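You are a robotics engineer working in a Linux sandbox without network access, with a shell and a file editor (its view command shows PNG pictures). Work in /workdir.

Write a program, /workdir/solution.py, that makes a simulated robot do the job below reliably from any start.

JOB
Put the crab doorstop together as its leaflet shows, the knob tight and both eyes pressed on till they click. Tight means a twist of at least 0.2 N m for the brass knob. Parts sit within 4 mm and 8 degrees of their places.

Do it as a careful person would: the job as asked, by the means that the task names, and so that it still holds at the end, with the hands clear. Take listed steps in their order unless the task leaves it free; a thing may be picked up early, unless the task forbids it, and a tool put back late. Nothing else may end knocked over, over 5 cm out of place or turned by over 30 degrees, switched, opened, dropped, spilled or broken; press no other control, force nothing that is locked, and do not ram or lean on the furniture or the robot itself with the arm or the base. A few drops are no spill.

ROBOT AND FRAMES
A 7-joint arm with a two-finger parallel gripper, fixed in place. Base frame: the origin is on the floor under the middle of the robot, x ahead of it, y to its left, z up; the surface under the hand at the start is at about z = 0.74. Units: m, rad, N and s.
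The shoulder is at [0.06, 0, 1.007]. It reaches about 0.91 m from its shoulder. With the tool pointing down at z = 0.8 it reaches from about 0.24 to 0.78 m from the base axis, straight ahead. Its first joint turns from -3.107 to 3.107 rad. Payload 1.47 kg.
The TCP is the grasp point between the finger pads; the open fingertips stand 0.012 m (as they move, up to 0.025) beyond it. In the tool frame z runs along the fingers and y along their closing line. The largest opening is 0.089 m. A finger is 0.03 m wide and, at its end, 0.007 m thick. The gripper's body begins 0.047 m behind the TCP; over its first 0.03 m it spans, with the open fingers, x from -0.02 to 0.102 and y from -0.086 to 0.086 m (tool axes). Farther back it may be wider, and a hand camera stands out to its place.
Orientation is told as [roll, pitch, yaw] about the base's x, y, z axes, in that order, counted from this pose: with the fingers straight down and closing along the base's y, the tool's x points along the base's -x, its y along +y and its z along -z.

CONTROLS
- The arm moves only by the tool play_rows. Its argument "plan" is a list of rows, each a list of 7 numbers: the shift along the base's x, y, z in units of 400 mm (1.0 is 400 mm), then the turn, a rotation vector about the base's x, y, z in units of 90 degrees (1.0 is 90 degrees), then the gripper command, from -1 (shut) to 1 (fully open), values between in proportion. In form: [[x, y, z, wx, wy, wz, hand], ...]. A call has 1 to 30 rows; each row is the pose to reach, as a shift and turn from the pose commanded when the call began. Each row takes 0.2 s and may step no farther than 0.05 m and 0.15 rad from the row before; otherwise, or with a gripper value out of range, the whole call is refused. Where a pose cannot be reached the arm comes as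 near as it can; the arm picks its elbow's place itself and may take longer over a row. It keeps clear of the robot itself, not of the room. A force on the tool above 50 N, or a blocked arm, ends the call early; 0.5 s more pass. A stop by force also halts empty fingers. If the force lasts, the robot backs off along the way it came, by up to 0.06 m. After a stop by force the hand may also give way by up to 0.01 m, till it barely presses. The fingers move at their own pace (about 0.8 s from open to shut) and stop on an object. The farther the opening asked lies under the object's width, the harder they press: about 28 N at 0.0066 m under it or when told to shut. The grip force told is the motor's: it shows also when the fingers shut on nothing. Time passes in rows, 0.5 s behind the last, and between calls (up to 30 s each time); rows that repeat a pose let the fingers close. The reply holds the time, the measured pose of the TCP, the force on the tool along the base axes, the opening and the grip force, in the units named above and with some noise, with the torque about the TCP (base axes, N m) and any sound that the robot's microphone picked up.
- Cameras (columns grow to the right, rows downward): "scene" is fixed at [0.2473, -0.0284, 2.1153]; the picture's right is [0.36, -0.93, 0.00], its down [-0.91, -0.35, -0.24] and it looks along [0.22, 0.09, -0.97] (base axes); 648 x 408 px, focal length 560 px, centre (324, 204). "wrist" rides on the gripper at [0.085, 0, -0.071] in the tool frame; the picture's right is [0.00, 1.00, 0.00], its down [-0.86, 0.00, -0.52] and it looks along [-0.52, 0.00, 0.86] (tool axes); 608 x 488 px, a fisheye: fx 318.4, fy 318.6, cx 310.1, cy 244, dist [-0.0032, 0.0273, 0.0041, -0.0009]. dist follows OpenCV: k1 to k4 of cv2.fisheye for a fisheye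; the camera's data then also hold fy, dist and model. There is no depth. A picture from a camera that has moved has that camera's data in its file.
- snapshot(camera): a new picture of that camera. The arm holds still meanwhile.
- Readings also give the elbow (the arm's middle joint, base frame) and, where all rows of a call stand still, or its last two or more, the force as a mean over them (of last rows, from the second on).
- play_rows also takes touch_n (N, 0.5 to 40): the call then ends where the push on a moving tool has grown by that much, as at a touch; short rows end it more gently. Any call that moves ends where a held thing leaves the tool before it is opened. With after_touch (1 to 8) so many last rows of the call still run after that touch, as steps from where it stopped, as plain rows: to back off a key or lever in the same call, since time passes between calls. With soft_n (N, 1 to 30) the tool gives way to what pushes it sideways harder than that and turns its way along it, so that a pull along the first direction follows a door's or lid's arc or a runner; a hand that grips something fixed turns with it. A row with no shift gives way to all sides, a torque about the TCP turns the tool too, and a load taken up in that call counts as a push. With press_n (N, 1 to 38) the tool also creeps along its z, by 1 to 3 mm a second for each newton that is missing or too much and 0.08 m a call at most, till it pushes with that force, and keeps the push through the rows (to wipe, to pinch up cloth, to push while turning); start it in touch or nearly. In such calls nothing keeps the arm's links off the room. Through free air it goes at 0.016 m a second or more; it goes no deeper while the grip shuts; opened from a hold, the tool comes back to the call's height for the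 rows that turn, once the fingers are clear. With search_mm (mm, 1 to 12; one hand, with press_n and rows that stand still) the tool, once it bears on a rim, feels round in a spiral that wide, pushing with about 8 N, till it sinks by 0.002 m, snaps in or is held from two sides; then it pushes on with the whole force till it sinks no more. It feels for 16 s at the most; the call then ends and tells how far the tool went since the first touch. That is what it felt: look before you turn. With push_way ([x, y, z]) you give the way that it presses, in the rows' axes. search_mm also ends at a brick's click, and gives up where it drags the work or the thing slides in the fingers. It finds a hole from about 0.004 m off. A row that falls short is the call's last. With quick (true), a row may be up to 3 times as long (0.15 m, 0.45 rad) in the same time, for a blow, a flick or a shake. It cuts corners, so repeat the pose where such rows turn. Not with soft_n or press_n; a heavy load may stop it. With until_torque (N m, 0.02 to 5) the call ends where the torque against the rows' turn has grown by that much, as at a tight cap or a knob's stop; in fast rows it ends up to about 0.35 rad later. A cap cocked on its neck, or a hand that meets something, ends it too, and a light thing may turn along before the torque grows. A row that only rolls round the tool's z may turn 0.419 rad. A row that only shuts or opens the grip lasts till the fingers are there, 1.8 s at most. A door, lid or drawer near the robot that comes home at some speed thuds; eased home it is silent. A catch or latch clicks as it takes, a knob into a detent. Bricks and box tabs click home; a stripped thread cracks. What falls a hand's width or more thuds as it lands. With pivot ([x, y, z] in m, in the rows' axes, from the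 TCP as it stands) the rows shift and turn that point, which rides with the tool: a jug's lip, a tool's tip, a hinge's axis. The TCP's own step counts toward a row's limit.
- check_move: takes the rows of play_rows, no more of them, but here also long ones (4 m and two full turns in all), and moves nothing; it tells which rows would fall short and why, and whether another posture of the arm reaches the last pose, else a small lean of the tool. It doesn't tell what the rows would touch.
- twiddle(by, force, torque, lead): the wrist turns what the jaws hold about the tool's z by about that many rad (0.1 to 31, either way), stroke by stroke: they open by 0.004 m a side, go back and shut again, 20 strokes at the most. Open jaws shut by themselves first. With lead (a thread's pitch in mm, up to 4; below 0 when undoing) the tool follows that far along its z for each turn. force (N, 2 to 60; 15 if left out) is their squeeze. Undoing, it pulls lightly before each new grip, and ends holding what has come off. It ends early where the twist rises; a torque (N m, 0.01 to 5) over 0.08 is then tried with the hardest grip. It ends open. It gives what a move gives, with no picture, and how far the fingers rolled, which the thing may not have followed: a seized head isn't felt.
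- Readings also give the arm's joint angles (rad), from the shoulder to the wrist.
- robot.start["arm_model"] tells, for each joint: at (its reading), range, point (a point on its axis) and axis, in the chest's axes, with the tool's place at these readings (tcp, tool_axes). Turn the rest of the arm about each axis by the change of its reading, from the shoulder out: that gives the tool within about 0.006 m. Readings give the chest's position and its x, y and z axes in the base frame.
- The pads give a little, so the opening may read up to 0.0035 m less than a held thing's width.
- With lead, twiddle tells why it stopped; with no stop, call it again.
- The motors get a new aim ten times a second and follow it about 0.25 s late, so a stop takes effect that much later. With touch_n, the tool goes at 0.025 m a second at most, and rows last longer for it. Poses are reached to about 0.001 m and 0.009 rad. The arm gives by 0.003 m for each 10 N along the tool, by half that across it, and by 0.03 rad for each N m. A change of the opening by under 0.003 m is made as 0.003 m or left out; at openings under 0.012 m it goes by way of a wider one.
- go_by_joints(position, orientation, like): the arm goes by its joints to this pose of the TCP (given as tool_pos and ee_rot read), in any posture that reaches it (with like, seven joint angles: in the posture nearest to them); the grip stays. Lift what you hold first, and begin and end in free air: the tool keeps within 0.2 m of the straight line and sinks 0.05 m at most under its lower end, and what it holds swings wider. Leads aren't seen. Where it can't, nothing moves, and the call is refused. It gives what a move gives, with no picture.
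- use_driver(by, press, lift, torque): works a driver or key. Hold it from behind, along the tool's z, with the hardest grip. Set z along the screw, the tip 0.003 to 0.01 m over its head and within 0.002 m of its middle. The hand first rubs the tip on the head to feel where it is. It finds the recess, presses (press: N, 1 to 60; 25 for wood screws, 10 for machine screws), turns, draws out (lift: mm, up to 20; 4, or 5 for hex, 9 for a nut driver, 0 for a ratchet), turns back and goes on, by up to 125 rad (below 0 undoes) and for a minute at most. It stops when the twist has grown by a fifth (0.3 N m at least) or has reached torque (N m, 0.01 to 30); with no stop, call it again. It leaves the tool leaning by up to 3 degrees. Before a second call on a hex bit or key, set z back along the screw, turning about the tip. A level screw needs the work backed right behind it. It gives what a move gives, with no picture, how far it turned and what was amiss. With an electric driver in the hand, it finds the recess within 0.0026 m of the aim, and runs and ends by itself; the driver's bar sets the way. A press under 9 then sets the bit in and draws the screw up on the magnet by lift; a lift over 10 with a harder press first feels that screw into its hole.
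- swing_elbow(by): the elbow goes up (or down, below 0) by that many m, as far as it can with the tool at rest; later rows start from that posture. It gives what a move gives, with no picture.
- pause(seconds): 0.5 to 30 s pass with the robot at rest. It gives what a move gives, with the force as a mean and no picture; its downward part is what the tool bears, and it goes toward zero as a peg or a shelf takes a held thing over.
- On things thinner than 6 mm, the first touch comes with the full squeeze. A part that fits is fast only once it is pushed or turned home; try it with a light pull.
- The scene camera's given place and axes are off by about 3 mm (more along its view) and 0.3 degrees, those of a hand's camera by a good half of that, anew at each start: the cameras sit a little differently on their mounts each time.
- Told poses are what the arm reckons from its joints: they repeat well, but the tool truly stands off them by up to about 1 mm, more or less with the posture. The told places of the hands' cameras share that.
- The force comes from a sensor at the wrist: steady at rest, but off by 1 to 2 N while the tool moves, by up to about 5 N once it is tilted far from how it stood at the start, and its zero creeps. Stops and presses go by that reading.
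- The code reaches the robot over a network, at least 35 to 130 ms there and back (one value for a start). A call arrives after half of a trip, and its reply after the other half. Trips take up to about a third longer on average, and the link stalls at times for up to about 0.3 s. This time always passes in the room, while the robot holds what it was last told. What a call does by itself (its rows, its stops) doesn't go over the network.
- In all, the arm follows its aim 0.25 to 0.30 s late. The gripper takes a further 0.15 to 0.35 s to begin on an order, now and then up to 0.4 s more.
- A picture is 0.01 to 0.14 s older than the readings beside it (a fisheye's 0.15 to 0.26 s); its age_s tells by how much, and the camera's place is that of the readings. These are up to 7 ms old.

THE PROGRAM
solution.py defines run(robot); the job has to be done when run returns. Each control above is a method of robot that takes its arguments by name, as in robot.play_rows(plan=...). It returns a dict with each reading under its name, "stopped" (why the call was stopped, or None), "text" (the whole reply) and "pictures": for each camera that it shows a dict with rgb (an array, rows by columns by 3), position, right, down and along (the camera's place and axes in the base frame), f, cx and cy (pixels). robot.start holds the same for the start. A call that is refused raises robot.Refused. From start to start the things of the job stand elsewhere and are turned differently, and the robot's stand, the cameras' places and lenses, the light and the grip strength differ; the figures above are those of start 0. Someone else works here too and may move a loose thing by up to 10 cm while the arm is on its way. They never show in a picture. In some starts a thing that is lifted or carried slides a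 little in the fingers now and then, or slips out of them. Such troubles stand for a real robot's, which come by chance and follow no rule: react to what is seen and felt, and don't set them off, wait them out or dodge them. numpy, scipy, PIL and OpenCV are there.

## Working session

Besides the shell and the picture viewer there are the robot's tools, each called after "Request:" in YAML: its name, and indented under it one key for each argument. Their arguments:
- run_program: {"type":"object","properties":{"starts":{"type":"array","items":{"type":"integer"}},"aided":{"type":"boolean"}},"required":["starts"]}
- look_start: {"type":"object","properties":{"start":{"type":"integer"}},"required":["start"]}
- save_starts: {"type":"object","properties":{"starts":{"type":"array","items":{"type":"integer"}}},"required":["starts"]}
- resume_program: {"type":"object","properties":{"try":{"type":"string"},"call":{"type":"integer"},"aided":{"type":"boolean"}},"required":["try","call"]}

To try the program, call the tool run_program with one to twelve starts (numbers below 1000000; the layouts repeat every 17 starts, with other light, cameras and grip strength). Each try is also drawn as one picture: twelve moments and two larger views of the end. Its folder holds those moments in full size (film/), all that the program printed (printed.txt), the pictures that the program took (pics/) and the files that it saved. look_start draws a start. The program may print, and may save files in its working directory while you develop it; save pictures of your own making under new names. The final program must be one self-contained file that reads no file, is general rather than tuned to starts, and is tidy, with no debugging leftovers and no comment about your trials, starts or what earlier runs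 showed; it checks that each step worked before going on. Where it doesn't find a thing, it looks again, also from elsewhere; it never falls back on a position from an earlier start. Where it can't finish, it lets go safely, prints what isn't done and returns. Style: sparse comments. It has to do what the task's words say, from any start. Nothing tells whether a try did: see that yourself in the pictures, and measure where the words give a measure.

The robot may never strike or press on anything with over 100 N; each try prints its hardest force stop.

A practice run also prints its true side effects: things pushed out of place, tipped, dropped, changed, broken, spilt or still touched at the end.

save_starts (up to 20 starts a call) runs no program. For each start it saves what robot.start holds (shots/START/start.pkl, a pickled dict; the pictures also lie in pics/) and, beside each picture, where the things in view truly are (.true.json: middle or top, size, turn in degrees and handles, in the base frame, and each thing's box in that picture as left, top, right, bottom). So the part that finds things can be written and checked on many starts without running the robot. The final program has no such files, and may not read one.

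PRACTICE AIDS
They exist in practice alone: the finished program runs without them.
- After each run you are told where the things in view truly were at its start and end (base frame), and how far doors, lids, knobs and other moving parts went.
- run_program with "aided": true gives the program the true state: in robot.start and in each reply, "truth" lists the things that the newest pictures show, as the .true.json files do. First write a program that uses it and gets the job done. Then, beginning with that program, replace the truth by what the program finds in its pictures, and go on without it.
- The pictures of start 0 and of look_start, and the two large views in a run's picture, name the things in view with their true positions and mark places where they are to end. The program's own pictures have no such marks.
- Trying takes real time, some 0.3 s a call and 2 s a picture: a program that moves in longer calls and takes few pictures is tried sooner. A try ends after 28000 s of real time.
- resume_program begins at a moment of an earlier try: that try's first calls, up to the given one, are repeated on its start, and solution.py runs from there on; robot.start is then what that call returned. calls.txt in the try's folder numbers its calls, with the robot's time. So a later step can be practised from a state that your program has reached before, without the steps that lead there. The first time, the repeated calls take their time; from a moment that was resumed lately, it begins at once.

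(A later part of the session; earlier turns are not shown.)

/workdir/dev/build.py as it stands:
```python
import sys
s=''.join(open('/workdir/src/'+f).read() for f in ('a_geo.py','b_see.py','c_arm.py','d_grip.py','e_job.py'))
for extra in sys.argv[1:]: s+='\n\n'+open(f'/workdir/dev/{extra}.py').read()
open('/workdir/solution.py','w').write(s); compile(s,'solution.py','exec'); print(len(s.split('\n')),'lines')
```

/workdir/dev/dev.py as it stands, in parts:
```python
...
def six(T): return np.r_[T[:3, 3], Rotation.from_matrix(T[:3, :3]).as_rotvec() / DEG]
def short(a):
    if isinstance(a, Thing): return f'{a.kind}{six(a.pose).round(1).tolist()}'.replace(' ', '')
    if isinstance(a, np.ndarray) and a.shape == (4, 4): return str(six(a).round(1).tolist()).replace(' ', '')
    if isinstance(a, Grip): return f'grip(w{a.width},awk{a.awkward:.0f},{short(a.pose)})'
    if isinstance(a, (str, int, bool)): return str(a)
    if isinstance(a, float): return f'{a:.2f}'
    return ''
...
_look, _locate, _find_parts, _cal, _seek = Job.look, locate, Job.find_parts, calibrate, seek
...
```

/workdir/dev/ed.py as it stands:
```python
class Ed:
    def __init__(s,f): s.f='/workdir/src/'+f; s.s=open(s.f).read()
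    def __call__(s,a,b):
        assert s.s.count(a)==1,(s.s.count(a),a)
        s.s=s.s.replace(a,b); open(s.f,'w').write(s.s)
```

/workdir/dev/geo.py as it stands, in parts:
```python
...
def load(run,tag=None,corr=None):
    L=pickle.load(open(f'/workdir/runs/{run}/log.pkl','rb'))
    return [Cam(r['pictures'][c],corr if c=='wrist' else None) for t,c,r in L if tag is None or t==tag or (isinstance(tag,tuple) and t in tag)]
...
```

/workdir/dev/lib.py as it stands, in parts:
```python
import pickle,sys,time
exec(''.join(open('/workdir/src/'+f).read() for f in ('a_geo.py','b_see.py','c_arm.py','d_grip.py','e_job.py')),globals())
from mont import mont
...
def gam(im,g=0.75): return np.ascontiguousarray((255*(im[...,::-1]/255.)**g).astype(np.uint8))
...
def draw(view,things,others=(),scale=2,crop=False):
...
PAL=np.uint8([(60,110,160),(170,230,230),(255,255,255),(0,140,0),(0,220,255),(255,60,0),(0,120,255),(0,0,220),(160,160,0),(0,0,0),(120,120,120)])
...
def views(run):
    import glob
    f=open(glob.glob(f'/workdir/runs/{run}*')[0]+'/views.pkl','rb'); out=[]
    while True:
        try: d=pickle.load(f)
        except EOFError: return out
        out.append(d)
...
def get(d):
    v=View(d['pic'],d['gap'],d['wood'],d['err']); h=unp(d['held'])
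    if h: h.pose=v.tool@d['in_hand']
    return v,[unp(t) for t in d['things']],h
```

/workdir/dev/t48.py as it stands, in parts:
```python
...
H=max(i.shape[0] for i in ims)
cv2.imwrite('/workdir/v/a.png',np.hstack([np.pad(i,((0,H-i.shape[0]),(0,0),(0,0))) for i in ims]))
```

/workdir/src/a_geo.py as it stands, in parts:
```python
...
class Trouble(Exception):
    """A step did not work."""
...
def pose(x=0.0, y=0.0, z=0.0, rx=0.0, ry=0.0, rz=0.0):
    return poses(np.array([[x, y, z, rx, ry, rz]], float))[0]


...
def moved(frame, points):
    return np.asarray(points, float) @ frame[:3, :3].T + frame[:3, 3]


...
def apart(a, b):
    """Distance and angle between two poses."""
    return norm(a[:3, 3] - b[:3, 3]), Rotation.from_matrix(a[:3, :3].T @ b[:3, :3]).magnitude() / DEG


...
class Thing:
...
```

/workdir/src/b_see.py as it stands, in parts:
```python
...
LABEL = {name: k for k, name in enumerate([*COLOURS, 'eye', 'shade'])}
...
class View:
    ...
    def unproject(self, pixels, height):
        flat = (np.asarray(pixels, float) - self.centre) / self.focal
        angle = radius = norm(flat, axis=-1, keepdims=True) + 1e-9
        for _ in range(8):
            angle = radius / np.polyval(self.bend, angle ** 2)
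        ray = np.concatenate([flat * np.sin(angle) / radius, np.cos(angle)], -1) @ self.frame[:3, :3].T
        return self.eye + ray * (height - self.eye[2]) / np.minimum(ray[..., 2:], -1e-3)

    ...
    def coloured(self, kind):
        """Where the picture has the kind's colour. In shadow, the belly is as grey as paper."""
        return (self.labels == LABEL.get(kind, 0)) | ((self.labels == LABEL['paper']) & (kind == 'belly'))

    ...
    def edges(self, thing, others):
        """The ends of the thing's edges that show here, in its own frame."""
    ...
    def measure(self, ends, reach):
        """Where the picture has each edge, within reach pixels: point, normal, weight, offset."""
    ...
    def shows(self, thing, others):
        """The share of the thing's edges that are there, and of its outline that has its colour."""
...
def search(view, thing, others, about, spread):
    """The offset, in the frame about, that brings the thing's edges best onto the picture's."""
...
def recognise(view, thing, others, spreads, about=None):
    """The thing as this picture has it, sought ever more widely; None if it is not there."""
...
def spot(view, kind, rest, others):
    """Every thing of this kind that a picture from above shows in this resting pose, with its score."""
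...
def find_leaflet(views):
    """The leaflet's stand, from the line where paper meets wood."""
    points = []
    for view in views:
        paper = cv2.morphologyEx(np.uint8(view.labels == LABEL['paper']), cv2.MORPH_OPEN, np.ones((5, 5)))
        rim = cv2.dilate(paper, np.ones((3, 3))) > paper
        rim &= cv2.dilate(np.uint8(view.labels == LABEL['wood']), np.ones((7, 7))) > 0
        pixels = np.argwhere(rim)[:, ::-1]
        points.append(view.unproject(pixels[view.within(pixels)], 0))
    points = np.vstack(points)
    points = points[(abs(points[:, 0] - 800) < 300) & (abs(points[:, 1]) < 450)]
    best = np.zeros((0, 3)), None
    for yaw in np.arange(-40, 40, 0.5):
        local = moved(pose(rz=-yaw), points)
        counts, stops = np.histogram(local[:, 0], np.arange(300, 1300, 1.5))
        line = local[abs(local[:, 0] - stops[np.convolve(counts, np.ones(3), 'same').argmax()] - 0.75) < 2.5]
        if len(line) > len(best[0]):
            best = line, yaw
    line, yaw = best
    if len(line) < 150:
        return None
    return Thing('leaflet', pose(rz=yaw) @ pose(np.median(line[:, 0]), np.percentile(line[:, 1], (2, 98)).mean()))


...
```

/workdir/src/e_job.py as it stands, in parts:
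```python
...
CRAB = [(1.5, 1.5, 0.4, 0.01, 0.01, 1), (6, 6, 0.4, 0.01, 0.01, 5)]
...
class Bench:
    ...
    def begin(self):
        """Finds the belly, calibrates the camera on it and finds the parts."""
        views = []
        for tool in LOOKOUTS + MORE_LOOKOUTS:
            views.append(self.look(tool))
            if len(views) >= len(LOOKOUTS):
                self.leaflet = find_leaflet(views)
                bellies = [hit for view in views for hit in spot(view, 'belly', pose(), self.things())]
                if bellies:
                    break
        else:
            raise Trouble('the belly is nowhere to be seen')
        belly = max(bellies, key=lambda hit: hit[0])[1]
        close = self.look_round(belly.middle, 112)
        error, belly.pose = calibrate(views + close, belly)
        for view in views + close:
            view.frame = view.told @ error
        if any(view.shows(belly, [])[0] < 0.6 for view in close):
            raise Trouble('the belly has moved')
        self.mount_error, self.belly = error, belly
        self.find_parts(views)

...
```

```bash
cd /workdir/dev; cat > t50.py <<'E'
exec(open("lib.py").read())
V=views('027_start112')
vs=[get(d)[0] for d in V[:6]]
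leaf=find_leaflet(vs[:3])
b=max([h for v in vs[:3] for h in spot(v,'belly',pose(),[leaf])],key=lambda h:h[0])
print(b[0],short(b[1]))
err,P=_cal(vs,b[1]); belly=Thing('belly',P); print(six(err),short(belly))
ims=[]
for v in vs:
    v.frame=v.told@err
    print(v.shows(belly,[]), len(v.edges(belly,[])))
for v in vs[3:]:
    im=draw(v,[belly],[],3,True); ims.append(cv2.resize(im,(520,int(520*im.shape[0]/im.shape[1]))))
H=max(i.shape[0] for i in ims)
cv2.imwrite('/workdir/v/a.png',np.hstack([np.pad(i,((0,H-i.shape[0]),(0,0),(0,0))) for i in ims]))
E
OMP_NUM_THREADS=1 python t50.py
```

```text
1.150629109581676 belly[720.3,41.4,-0.0,-0.0,-0.0,-89.8]
[ 1.6   0.35 -1.98 -0.19 -0.26  0.23] belly[718.7,40.1,-0.0,-0.0,-0.0,-90.1]
(0.8651162790697674, 0.9832214765100671) 215
(0.7117903930131004, 1.0) 229
(0.8379629629629629, 0.9828178694158075) 216
(0.5618374558303887, 0.9966555183946488) 283
(0.5340909090909091, 0.9966666666666667) 264
(0.6855123674911661, 0.9933333333333333) 283
```

View /workdir/v/a.png

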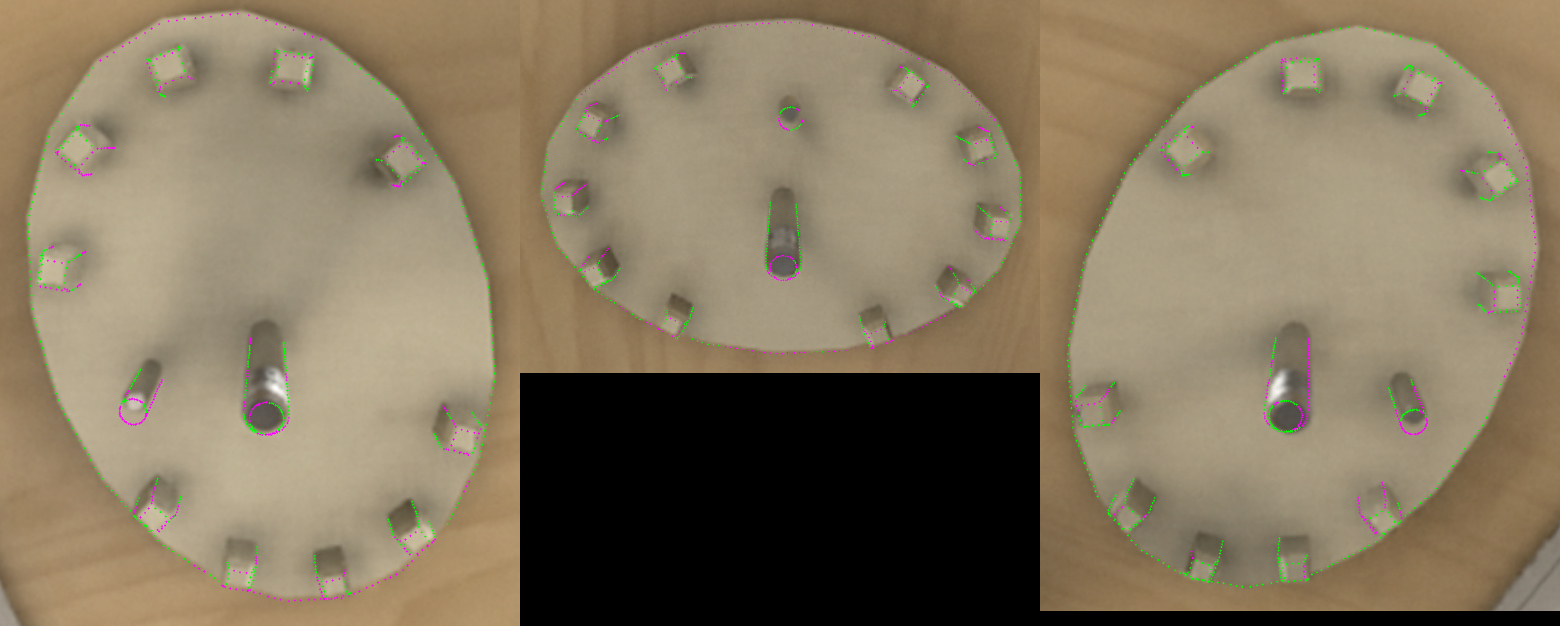

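```bash
cd /workdir/dev; cat > t51.py <<'E'
exec(open("lib.py").read())
import glob,os
def firstviews(d,n=6):
    f=open(d+'/views.pkl','rb'); return [pickle.load(f) for _ in range(n)]
C={}
for d in sorted(glob.glob('/workdir/runs/02[67]*')):
    C[os.path.basename(d)]=firstviews(d)
pickle.dump(C,open('cal.pkl','wb'))
for name,V in C.items():
    vs=[get(x)[0] for x in V]
    leaf=find_leaflet(vs[:3])
    b=max([h for v in vs[:3] for h in spot(v,'belly',pose(),[leaf])],key=lambda h:h[0])
    err,P=_cal(vs,b[1]); belly=Thing('belly',P)
    for v in vs: v.frame=v.told@err
    free=[_locate(v,belly,[],(1,1,1,0.3,0.3,0.5)) for v in vs[3:]]
    print(name[-3:],six(err).round(1),six(P)[[0,1,5]].round(1),np.array([v.shows(belly,[])[0] for v in vs[3:]]),np.array([v.shows(f,[])[0] for v,f in zip(vs[3:],free)]),np.array([(f.pose-P)[:3,3] for f in free]).round(1).tolist(), V[0]['pic']['f'])
E
OMP_NUM_THREADS=1 python t51.py
```

```text
102 [ 0.1 -2.7  1.2 -0.2  0.   0. ] [720.7  39.5 -90.1] [0.85 0.9  0.87] [0.85 0.87 0.86] [[0.0, 0.1, -0.0], [0.1, -0.3, 0.0], [0.0, -0.1, -0.0]] 318.4
103 [-1.3  1.2 -1.2 -0.2  0.1 -0.1] [719.6  40.5 -90. ] [0.82 0.86 0.88] [0.83 0.88 0.87] [[-0.2, -0.0, -0.1], [0.4, 0.1, 0.4], [-0.1, -0.0, 0.3]] 318.4
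104 [ 1.1 -0.6 -1.3 -0.2 -0.3  0.3] [719.9  38.7 -90.1] [0.84 0.82 0.84] [0.85 0.86 0.85] [[0.2, -0.0, -0.2], [0.3, -0.1, -0.2], [-0.0, 0.1, 0.0]] 318.4
105 [ 0.5  1.1 -2.9 -0.1 -0.   0.1] [719.2  40.7 -90. ] [0.84 0.81 0.79] [0.83 0.84 0.82] [[0.0, -0.4, -0.1], [0.4, 0.1, 0.1], [0.2, 0.3, 0.2]] 318.4
106 [-0.1 -1.2  2.7 -0.1  0.1 -0. ] [720.  40. -90.] [0.86 0.87 0.85] [0.86 0.86 0.86] [[-0.1, -0.1, 0.2], [0.2, -0.1, -0.0], [0.1, -0.1, -0.2]] 318.4
107 [ 2.   0.3  0.7 -0.3  0.   0.1] [719.8  40.  -90.1] [0.84 0.87 0.82] [0.82 0.84 0.81] [[0.2, -0.2, -0.1], [0.3, 0.3, -0.0], [-0.0, 0.3, 0.1]] 318.4
108 [ 1.1 -3.9 -1.5 -0.2  0.1  0. ] [721.   39.6 -90.1] [0.86 0.87 0.87] [0.85 0.87 0.86] [[-0.1, 0.0, -0.1], [0.0, -0.3, 0.1], [0.1, -0.2, 0.1]] 318.4Traceback (most recent call last):
  File "/workdir/dev/t51.py", line 12, in <module>
    b=max([h for v in vs[:3] for h in spot(v,'belly',pose(),[leaf])],key=lambda h:h[0])
                                      ~~~~^^^^^^^^^^^^^^^^^^^^^^^^^
  File "<string>", line 587, in spot
AttributeError: 'NoneType' object has no attribute 'kind'
```

```bash
cd /workdir/dev; cat > t51.py <<'E'
exec(open("lib.py").read())
C=pickle.load(open('cal.pkl','rb'))
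for name,V in list(C.items())[7:]:
    vs=[get(x)[0] for x in V]
    leaf=find_leaflet(vs[:3])
    b=max([h for v in vs[:3] for h in spot(v,'belly',pose(),[leaf] if leaf else [])],key=lambda h:h[0])
    err,P=_cal(vs,b[1]); belly=Thing('belly',P)
    for v in vs: v.frame=v.told@err
    free=[_locate(v,belly,[],(1,1,1,0.3,0.3,0.5)) for v in vs[3:]]
    print(name[-3:],bool(leaf),six(err).round(1),six(P)[[0,1,5]].round(1),np.array([v.shows(belly,[])[0] for v in vs[3:]]),np.array([v.shows(f,[])[0] for v,f in zip(vs[3:],free)]),np.array([(f.pose-P)[:3,3] for f in free]).round(1).tolist())
ims=[]
for name in ('026_start109','027_start112','026_start108'):
    v=get(C[name][1])[0]; ims.append(np.vstack([gam(v.rgb)[:300],PAL[v.labels][:300]]))
cv2.imwrite('/workdir/v/a.png',cv2.resize(np.hstack(ims),None,fx=0.8,fy=0.8,interpolation=cv2.INTER_AREA))
E
OMP_NUM_THREADS=1 python t51.py; grep -c leaflet ../runs/026_start109/trace.txt
```

```text
109 False [ 0.2 -2.7  0.3 -0.   0.  -0. ] [719.8  40.9 -89.9] [0.83 0.85 0.84] [0.83 0.82 0.85] [[-0.3, -0.1, 0.0], [0.2, -0.2, 0.2], [0.1, -0.2, 0.2]]
110 True [ 0.1 -0.2  0.2 -0.2  0.2  0. ] [720.5  39.5 -90.1] [0.86 0.86 0.84] [0.86 0.86 0.83] [[0.1, 0.1, -0.0], [-0.1, -0.1, -0.0], [0.0, -0.0, -0.1]]
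111 True [-0.3 -0.2 -0.4 -0.4  0.3  0. ] [720.8  39.8 -90. ] [0.84 0.83 0.86] [0.86 0.84 0.86] [[-0.0, 0.1, 0.1], [-0.1, -0.3, 0.0], [-0.0, -0.1, -0.1]]
112 True [ 1.6  0.3 -2.  -0.2 -0.3  0.2] [718.7  40.1 -90.1] [0.56 0.53 0.69] [0.83 0.81 0.8 ] [[-0.1, -0.9, -0.3], [1.0, 0.1, 0.0], [0.6, 0.3, 0.3]]
113 True [ 1.2  1.1  0.7 -0.3  0.2  0.1] [719.4  39.2 -90.1] [0.84 0.8  0.81] [0.85 0.81 0.81] [[-0.1, -0.1, -0.1], [0.4, -0.3, 0.1], [0.1, -0.1, -0.0]]
114 True [-0.4 -0.4  1.3 -0.4  0.1 -0. ] [720.4  39.5 -90.1] [0.79 0.82 0.83] [0.79 0.82 0.83] [[-0.2, -0.1, 0.0], [0.1, -0.2, -0.0], [0.1, -0.1, 0.0]]
115 True [ 0.3  1.3 -0.5 -0.5  0.   0.2] [720.1  40.2 -90.1] [0.85 0.84 0.82] [0.83 0.82 0.82] [[-0.1, -0.1, -0.0], [0.1, -0.1, 0.0], [0.1, -0.1, -0.0]]
116 True [-0.1 -1.1  2.3 -0.2  0.1  0. ] [720.4  39.6 -90.1] [0.87 0.87 0.86] [0.87 0.88 0.87] [[-0.0, -0.1, 0.1], [0.1, -0.0, 0.0], [-0.0, 0.0, 0.2]]
117 True [-0.  -1.2 -3.1 -0.1  0.2 -0.1] [719.1  40.6 -90. ] [0.87 0.86 0.86] [0.87 0.85 0.85] [[-0.1, -0.0, 0.0], [0.1, 0.0, 0.1], [0.0, 0.0, 0.0]]
118 True [ 0.8 -1.   0.4 -0.1  0.  -0. ] [719.7  39.3 -90.1] [0.84 0.81 0.83] [0.84 0.85 0.83] [[0.1, -0.1, -0.0], [0.3, -0.1, -0.1], [-0.0, 0.1, 0.2]]
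0
```

View /workdir/v/a.png

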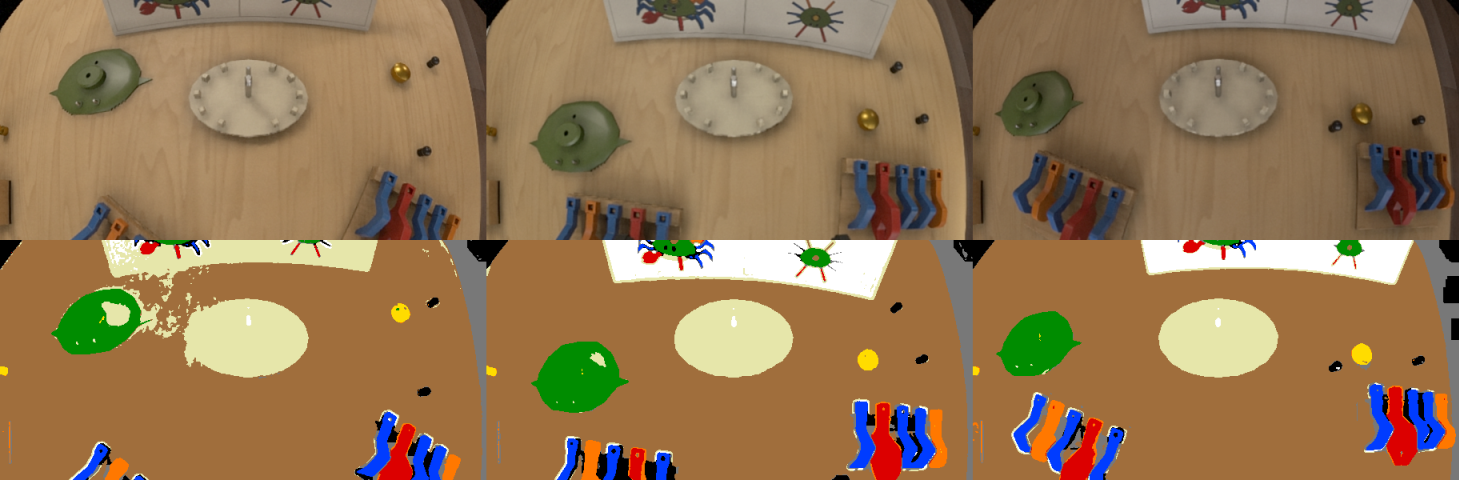

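Request:
save_starts:
  starts: [200,201,202,203,204,205,206,207,208,209,210,211,212,213,214,215,216,217,218,219]

```text
shots/200: start.pkl, pics/000_scene.true.json, pics/000_wrist.true.json
shots/201: start.pkl, pics/000_scene.true.json, pics/000_wrist.true.json
shots/202: start.pkl, pics/000_scene.true.json, pics/000_wrist.true.json
shots/203: start.pkl, pics/000_scene.true.json, pics/000_wrist.true.json
shots/204: start.pkl, pics/000_scene.true.json, pics/000_wrist.true.json
shots/205: start.pkl, pics/000_scene.true.json, pics/000_wrist.true.json
shots/206: start.pkl, pics/000_scene.true.json, pics/000_wrist.true.json
shots/207: start.pkl, pics/000_scene.true.json, pics/000_wrist.true.json
shots/208: start.pkl, pics/000_scene.true.json, pics/000_wrist.true.json
shots/209: start.pkl, pics/000_scene.true.json, pics/000_wrist.true.json
shots/210: start.pkl, pics/000_scene.true.json, pics/000_wrist.true.json
shots/211: start.pkl, pics/000_scene.true.json, pics/000_wrist.true.json
shots/212: start.pkl, pics/000_scene.true.json, pics/000_wrist.true.json
shots/213: start.pkl, pics/000_scene.true.json, pics/000_wrist.true.json
shots/214: start.pkl, pics/000_scene.true.json, pics/000_wrist.true.json
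shots/215: start.pkl, pics/000_scene.true.json, pics/000_wrist.true.json
shots/216: start.pkl, pics/000_scene.true.json, pics/000_wrist.true.json
shots/217: start.pkl, pics/000_scene.true.json, pics/000_wrist.true.json
shots/218: start.pkl, pics/000_scene.true.json, pics/000_wrist.true.json
shots/219: start.pkl, pics/000_scene.true.json, pics/000_wrist.true.json
```

```bash
cd /workdir; ls shots | tr '\n' ' '; ls shots/200 shots/200/pics; python -c "
import json,glob
f=glob.glob('shots/200/pics/*wrist*.true.json')[0]; print(open(f).read()[:600])"
```

```text
0 1 10 11 12 13 14 15 16 2 200 201 202 203 204 205 206 207 208 209 210 211 212 213 214 215 216 217 218 219 3 4 5 6 7 8 9 shots/200:
pics
start.pkl

shots/200/pics:
000_scene.json
000_scene.png
000_scene.true.json
000_wrist.json
000_wrist.png
000_wrist.true.json
{"time_s": 0.0, "things": [{"name": "walking leg", "centre": [0.514, 0.397, 0.775], "size": [0.093, 0.016, 0.058], "yaw": -159.0, "tilt": 0, "foot_top_z": [0.746, 0.803], "box": [426, 163, 453, 231]}, {"name": "swimming paddle", "centre": [0.528, 0.365, 0.769], "size": [0.09, 0.016, 0.046], "yaw": -159.0, "tilt": 0, "foot_top_z": [0.746, 0.791], "box": [405, 177, 431, 239]}, {"name": "walking leg", "centre": [0.539, 0.332, 0.775], "size": [0.093, 0.016, 0.058], "yaw": -159.0, "tilt": 0, "foot_top_z": [0.746, 0.803], "box": [379, 178, 408, 247]}, {"name": "pincer", "centre": [0.543, 0.296, 0.77
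```

```bash
cd /workdir/dev; cat > t52.py <<'E'
exec(open("lib.py").read())
ims=[]
for s in range(200,220):
    st=pickle.load(open(f'/workdir/shots/{s}/start.pkl','rb'))
    ims.append(cv2.resize(gam(st['pictures']['wrist']['rgb'],1),None,fx=0.4,fy=0.4,interpolation=cv2.INTER_AREA))
cv2.imwrite('/workdir/v/a.png',np.vstack([np.hstack(ims[k:k+5]) for k in range(0,20,5)]))
E
OMP_NUM_THREADS=1 python t52.py
```

```text
(no output)
```

View /workdir/v/a.png

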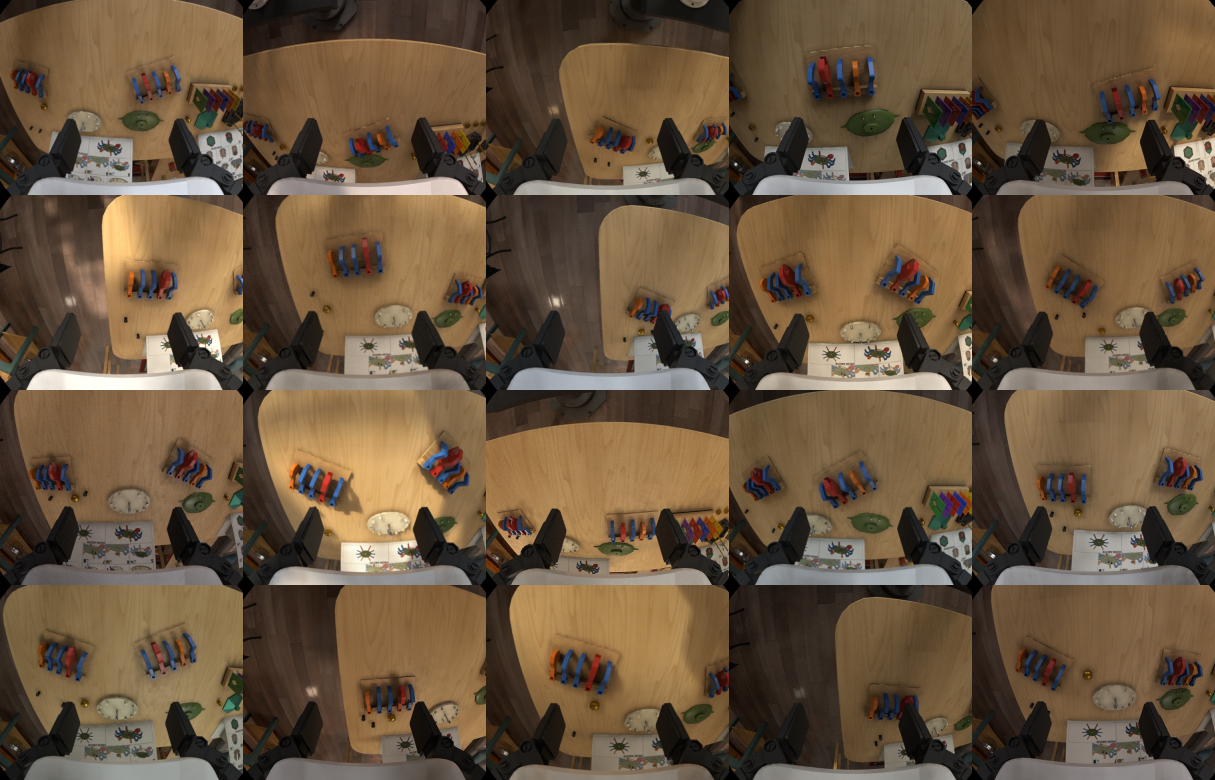

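```bash
cd /workdir/dev; cat > e9.py <<'E'
exec(open('ed.py').read())
rep=Ed('e_job.py')
rep('''        if any(view.shows(belly, [])[0] < 0.6 for view in close):
            raise Trouble('the belly has moved')
''','''        seen = [recognise(view, belly, [], CRAB[:1]) for view in close]
        if not all(thing and apart(thing.pose, belly.pose)[0] < 3 for thing in seen):
            raise Trouble('the belly has moved')
''')
rep=Ed('b_see.py')
rep('''        paper = cv2.morphologyEx(np.uint8(view.labels == LABEL['paper']), cv2.MORPH_OPEN, np.ones((5, 5)))
''','''        paper = cv2.morphologyEx(np.uint8(view.coloured('belly')), cv2.MORPH_OPEN, np.ones((5, 5)))
''')
E
python e9.py; cat > t53.py <<'E'
exec(open("lib.py").read())
C=pickle.load(open('cal.pkl','rb'))
ims=[]
for name,V in C.items():
    vs=[get(x)[0] for x in V]
    leaf=find_leaflet(vs[:3])
    import re
    old=re.search(r'leaflet\[[^\]]*\]',open(f'/workdir/runs/{name}/trace.txt').read())
    print(name[-3:],short(leaf),old and old[0])
E
OMP_NUM_THREADS=1 python t53.py
```

```text
102 leaflet[814.2,29.5,0.0,0.0,0.0,3.5] leaflet[817.9,30.3,0.0,0.0,0.0,3.5]
103 leaflet[816.6,-1.0,0.0,0.0,0.0,-0.5] leaflet[820.5,-0.8,0.0,0.0,0.0,-0.5]
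104 leaflet[845.5,42.3,0.0,0.0,0.0,0.0] leaflet[849.6,41.3,0.0,0.0,0.0,0.0]
105 leaflet[810.7,-13.3,0.0,0.0,0.0,-4.0] leaflet[814.0,-12.4,0.0,0.0,0.0,-4.0]
106 leaflet[805.1,17.5,0.0,0.0,0.0,3.0] leaflet[808.0,17.7,0.0,0.0,0.0,3.0]
107 leaflet[848.5,40.6,0.0,0.0,0.0,0.0] leaflet[853.0,42.1,0.0,0.0,0.0,0.0]
108 leaflet[842.6,-57.2,0.0,0.0,0.0,2.5] leaflet[846.6,-57.2,0.0,0.0,0.0,2.5]
109 leaflet[852.0,53.4,0.0,0.0,0.0,1.0] None
110 leaflet[848.7,43.0,0.0,0.0,0.0,-0.5] leaflet[853.3,38.4,0.0,0.0,0.0,0.0]
111 leaflet[826.9,47.7,0.0,0.0,0.0,0.5] leaflet[830.7,45.9,0.0,0.0,0.0,1.0]
112 leaflet[818.9,26.0,0.0,0.0,0.0,-4.0] None
113 leaflet[828.7,-15.7,0.0,0.0,0.0,8.0] leaflet[832.3,-13.7,0.0,0.0,0.0,8.0]
114 leaflet[851.9,-16.2,0.0,0.0,0.0,1.0] leaflet[856.9,-14.3,0.0,0.0,0.0,1.0]
115 leaflet[825.8,49.1,0.0,0.0,0.0,-3.5] leaflet[829.9,48.9,0.0,0.0,0.0,-3.5]
116 leaflet[835.9,25.0,0.0,0.0,0.0,0.5] leaflet[840.8,52.6,0.0,0.0,0.0,0.0]
117 leaflet[846.9,56.2,0.0,0.0,0.0,0.5] leaflet[851.0,57.8,0.0,0.0,0.0,0.0]
118 leaflet[819.6,36.2,0.0,0.0,0.0,8.0] leaflet[824.1,33.3,0.0,0.0,0.0,8.0]
```

Request:
save_starts:
  starts: [220,221,222,223,224,225,226,227,228,229,230,231,232,233,234,235,236,237,238,239]

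```text
shots/220: start.pkl, pics/000_scene.true.json, pics/000_wrist.true.json
shots/221: start.pkl, pics/000_scene.true.json, pics/000_wrist.true.json
shots/222: start.pkl, pics/000_scene.true.json, pics/000_wrist.true.json
shots/223: start.pkl, pics/000_scene.true.json, pics/000_wrist.true.json
shots/224: start.pkl, pics/000_scene.true.json, pics/000_wrist.true.json
shots/225: start.pkl, pics/000_scene.true.json, pics/000_wrist.true.json
shots/226: start.pkl, pics/000_scene.true.json, pics/000_wrist.true.json
shots/227: start.pkl, pics/000_scene.true.json, pics/000_wrist.true.json
shots/228: start.pkl, pics/000_scene.true.json, pics/000_wrist.true.json
shots/229: start.pkl, pics/000_scene.true.json, pics/000_wrist.true.json
shots/230: start.pkl, pics/000_scene.true.json, pics/000_wrist.true.json
shots/231: start.pkl, pics/000_scene.true.json, pics/000_wrist.true.json
shots/232: start.pkl, pics/000_scene.true.json, pics/000_wrist.true.json
shots/233: start.pkl, pics/000_scene.true.json, pics/000_wrist.true.json
shots/234: start.pkl, pics/000_scene.true.json, pics/000_wrist.true.json
shots/235: start.pkl, pics/000_scene.true.json, pics/000_wrist.true.json
shots/236: start.pkl, pics/000_scene.true.json, pics/000_wrist.true.json
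shots/237: start.pkl, pics/000_scene.true.json, pics/000_wrist.true.json
shots/238: start.pkl, pics/000_scene.true.json, pics/000_wrist.true.json
shots/239: start.pkl, pics/000_scene.true.json, pics/000_wrist.true.json
```

Request:
save_starts:
  starts: [240,241,242,243,244,245,246,247,248,249,250,251,252,253,254,255,256,257,258,259]

```text
shots/240: start.pkl, pics/000_scene.true.json, pics/000_wrist.true.json
shots/241: start.pkl, pics/000_scene.true.json, pics/000_wrist.true.json
shots/242: start.pkl, pics/000_scene.true.json, pics/000_wrist.true.json
shots/243: start.pkl, pics/000_scene.true.json, pics/000_wrist.true.json
shots/244: start.pkl, pics/000_scene.true.json, pics/000_wrist.true.json
shots/245: start.pkl, pics/000_scene.true.json, pics/000_wrist.true.json
shots/246: start.pkl, pics/000_scene.true.json, pics/000_wrist.true.json
shots/247: start.pkl, pics/000_scene.true.json, pics/000_wrist.true.json
shots/248: start.pkl, pics/000_scene.true.json, pics/000_wrist.true.json
shots/249: start.pkl, pics/000_scene.true.json, pics/000_wrist.true.json
shots/250: start.pkl, pics/000_scene.true.json, pics/000_wrist.true.json
shots/251: start.pkl, pics/000_scene.true.json, pics/000_wrist.true.json
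shots/252: start.pkl, pics/000_scene.true.json, pics/000_wrist.true.json
shots/253: start.pkl, pics/000_scene.true.json, pics/000_wrist.true.json
shots/254: start.pkl, pics/000_scene.true.json, pics/000_wrist.true.json
shots/255: start.pkl, pics/000_scene.true.json, pics/000_wrist.true.json
shots/256: start.pkl, pics/000_scene.true.json, pics/000_wrist.true.json
shots/257: start.pkl, pics/000_scene.true.json, pics/000_wrist.true.json
shots/258: start.pkl, pics/000_scene.true.json, pics/000_wrist.true.json
shots/259: start.pkl, pics/000_scene.true.json, pics/000_wrist.true.json
```

```bash
cd /workdir/dev; cat > e9.py <<'E'
exec(open('ed.py').read())
rep=Ed('b_see.py')
rep('''        rim = cv2.dilate(paper, np.ones((3, 3))) > paper
''','''        rim = paper > cv2.erode(paper, np.ones((3, 3)))
''')
E
python e9.py; cat > t53.py <<'E'
exec(open("lib.py").read())
C=pickle.load(open('cal.pkl','rb'))
import re
out=[]
for name,V in C.items():
    vs=[get(x)[0] for x in V]
    leaf=find_leaflet(vs[:3])
    old=re.search(r'leaflet\[([^,]*)',open(f'/workdir/runs/{name}/trace.txt').read())
    ys=np.arange(-180,180,10.)
    ends=moved(leaf.pose,np.stack([np.c_[0*ys,ys,0*ys],np.c_[0*ys,ys+10,0*ys]],1))
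    px=vs[1].measure(ends,5)[0]
    x=np.median(moved(inv(leaf.pose),vs[1].unproject(px,0))[:,0])
    out.append((round(x,1), round(float(old[1])-leaf.pose[0,3],1) if old else None))
print([(float(a),b and float(b)) for a,b in out])
ims=[]
for s in range(220,260):
    st=pickle.load(open(f'/workdir/shots/{s}/start.pkl','rb'))
    im=cv2.resize(gam(st['pictures']['wrist']['rgb'],1),None,fx=0.3,fy=0.3,interpolation=cv2.INTER_AREA); cv2.putText(im,str(s),(3,14),0,0.5,(255,255,255)); ims.append(im)
cv2.imwrite('/workdir/v/a.png',np.vstack([np.hstack(ims[k:k+8]) for k in range(0,40,8)]))
E
OMP_NUM_THREADS=1 python t53.py
```

```text
[(2.5, 2.0), (1.7, 2.0), (2.6, 2.6), (1.7, 1.5), (1.4, 1.1), (2.5, 2.5), (2.7, 2.1), (3.1, None), (2.9, 2.7), (2.2, 1.9), (2.5, None), (2.7, 1.9), (2.8, 2.9), (2.5, 2.3), (1.9, 3.0), (2.2, 2.0), (2.4, 3.0)]
```

View /workdir/v/a.png

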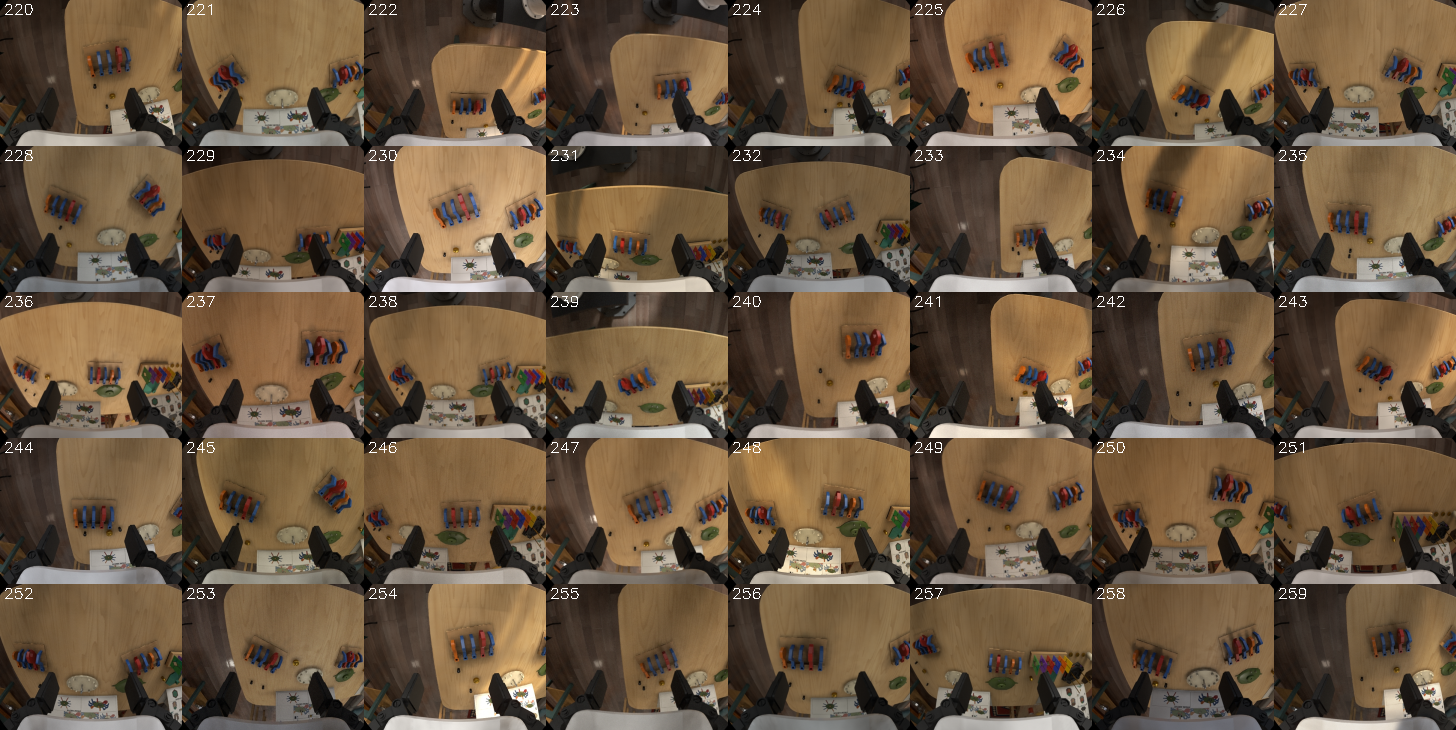

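```bash
cd /workdir/dev; cat > e9.py <<'E'
exec(open('ed.py').read())
rep=Ed('b_see.py')
rep('''        paper = cv2.morphologyEx(np.uint8(view.coloured('belly')), cv2.MORPH_OPEN, np.ones((5, 5)))
        rim = paper > cv2.erode(paper, np.ones((3, 3)))
        rim &= cv2.dilate(np.uint8(view.labels == LABEL['wood']), np.ones((7, 7))) > 0
''','''        paper = cv2.erode(np.uint8(view.coloured('belly')), np.ones((5, 5)))
        rim = cv2.dilate(paper, np.ones((3, 3))) > paper
        rim &= cv2.dilate(np.uint8(view.labels == LABEL['wood']), np.ones((9, 9))) > 0
''')
E
python e9.py; OMP_NUM_THREADS=1 python t53.py; cd ..; python dev/build.py dev
```

```text
[(0.7, 0.2), (-0.2, 0.2), (1.2, 1.1), (0.0, -0.5), (-0.4, -0.6), (0.5, 0.5), (0.7, 0.1), (1.0, None), (1.0, 0.7), (0.3, np.float64(-0.0)), (0.9, None), (0.8, -0.1), (0.7, 0.9), (0.8, 0.6), (-0.2, 1.1), (0.8, 0.2), (0.9, 8.0)]
1902 lines
```

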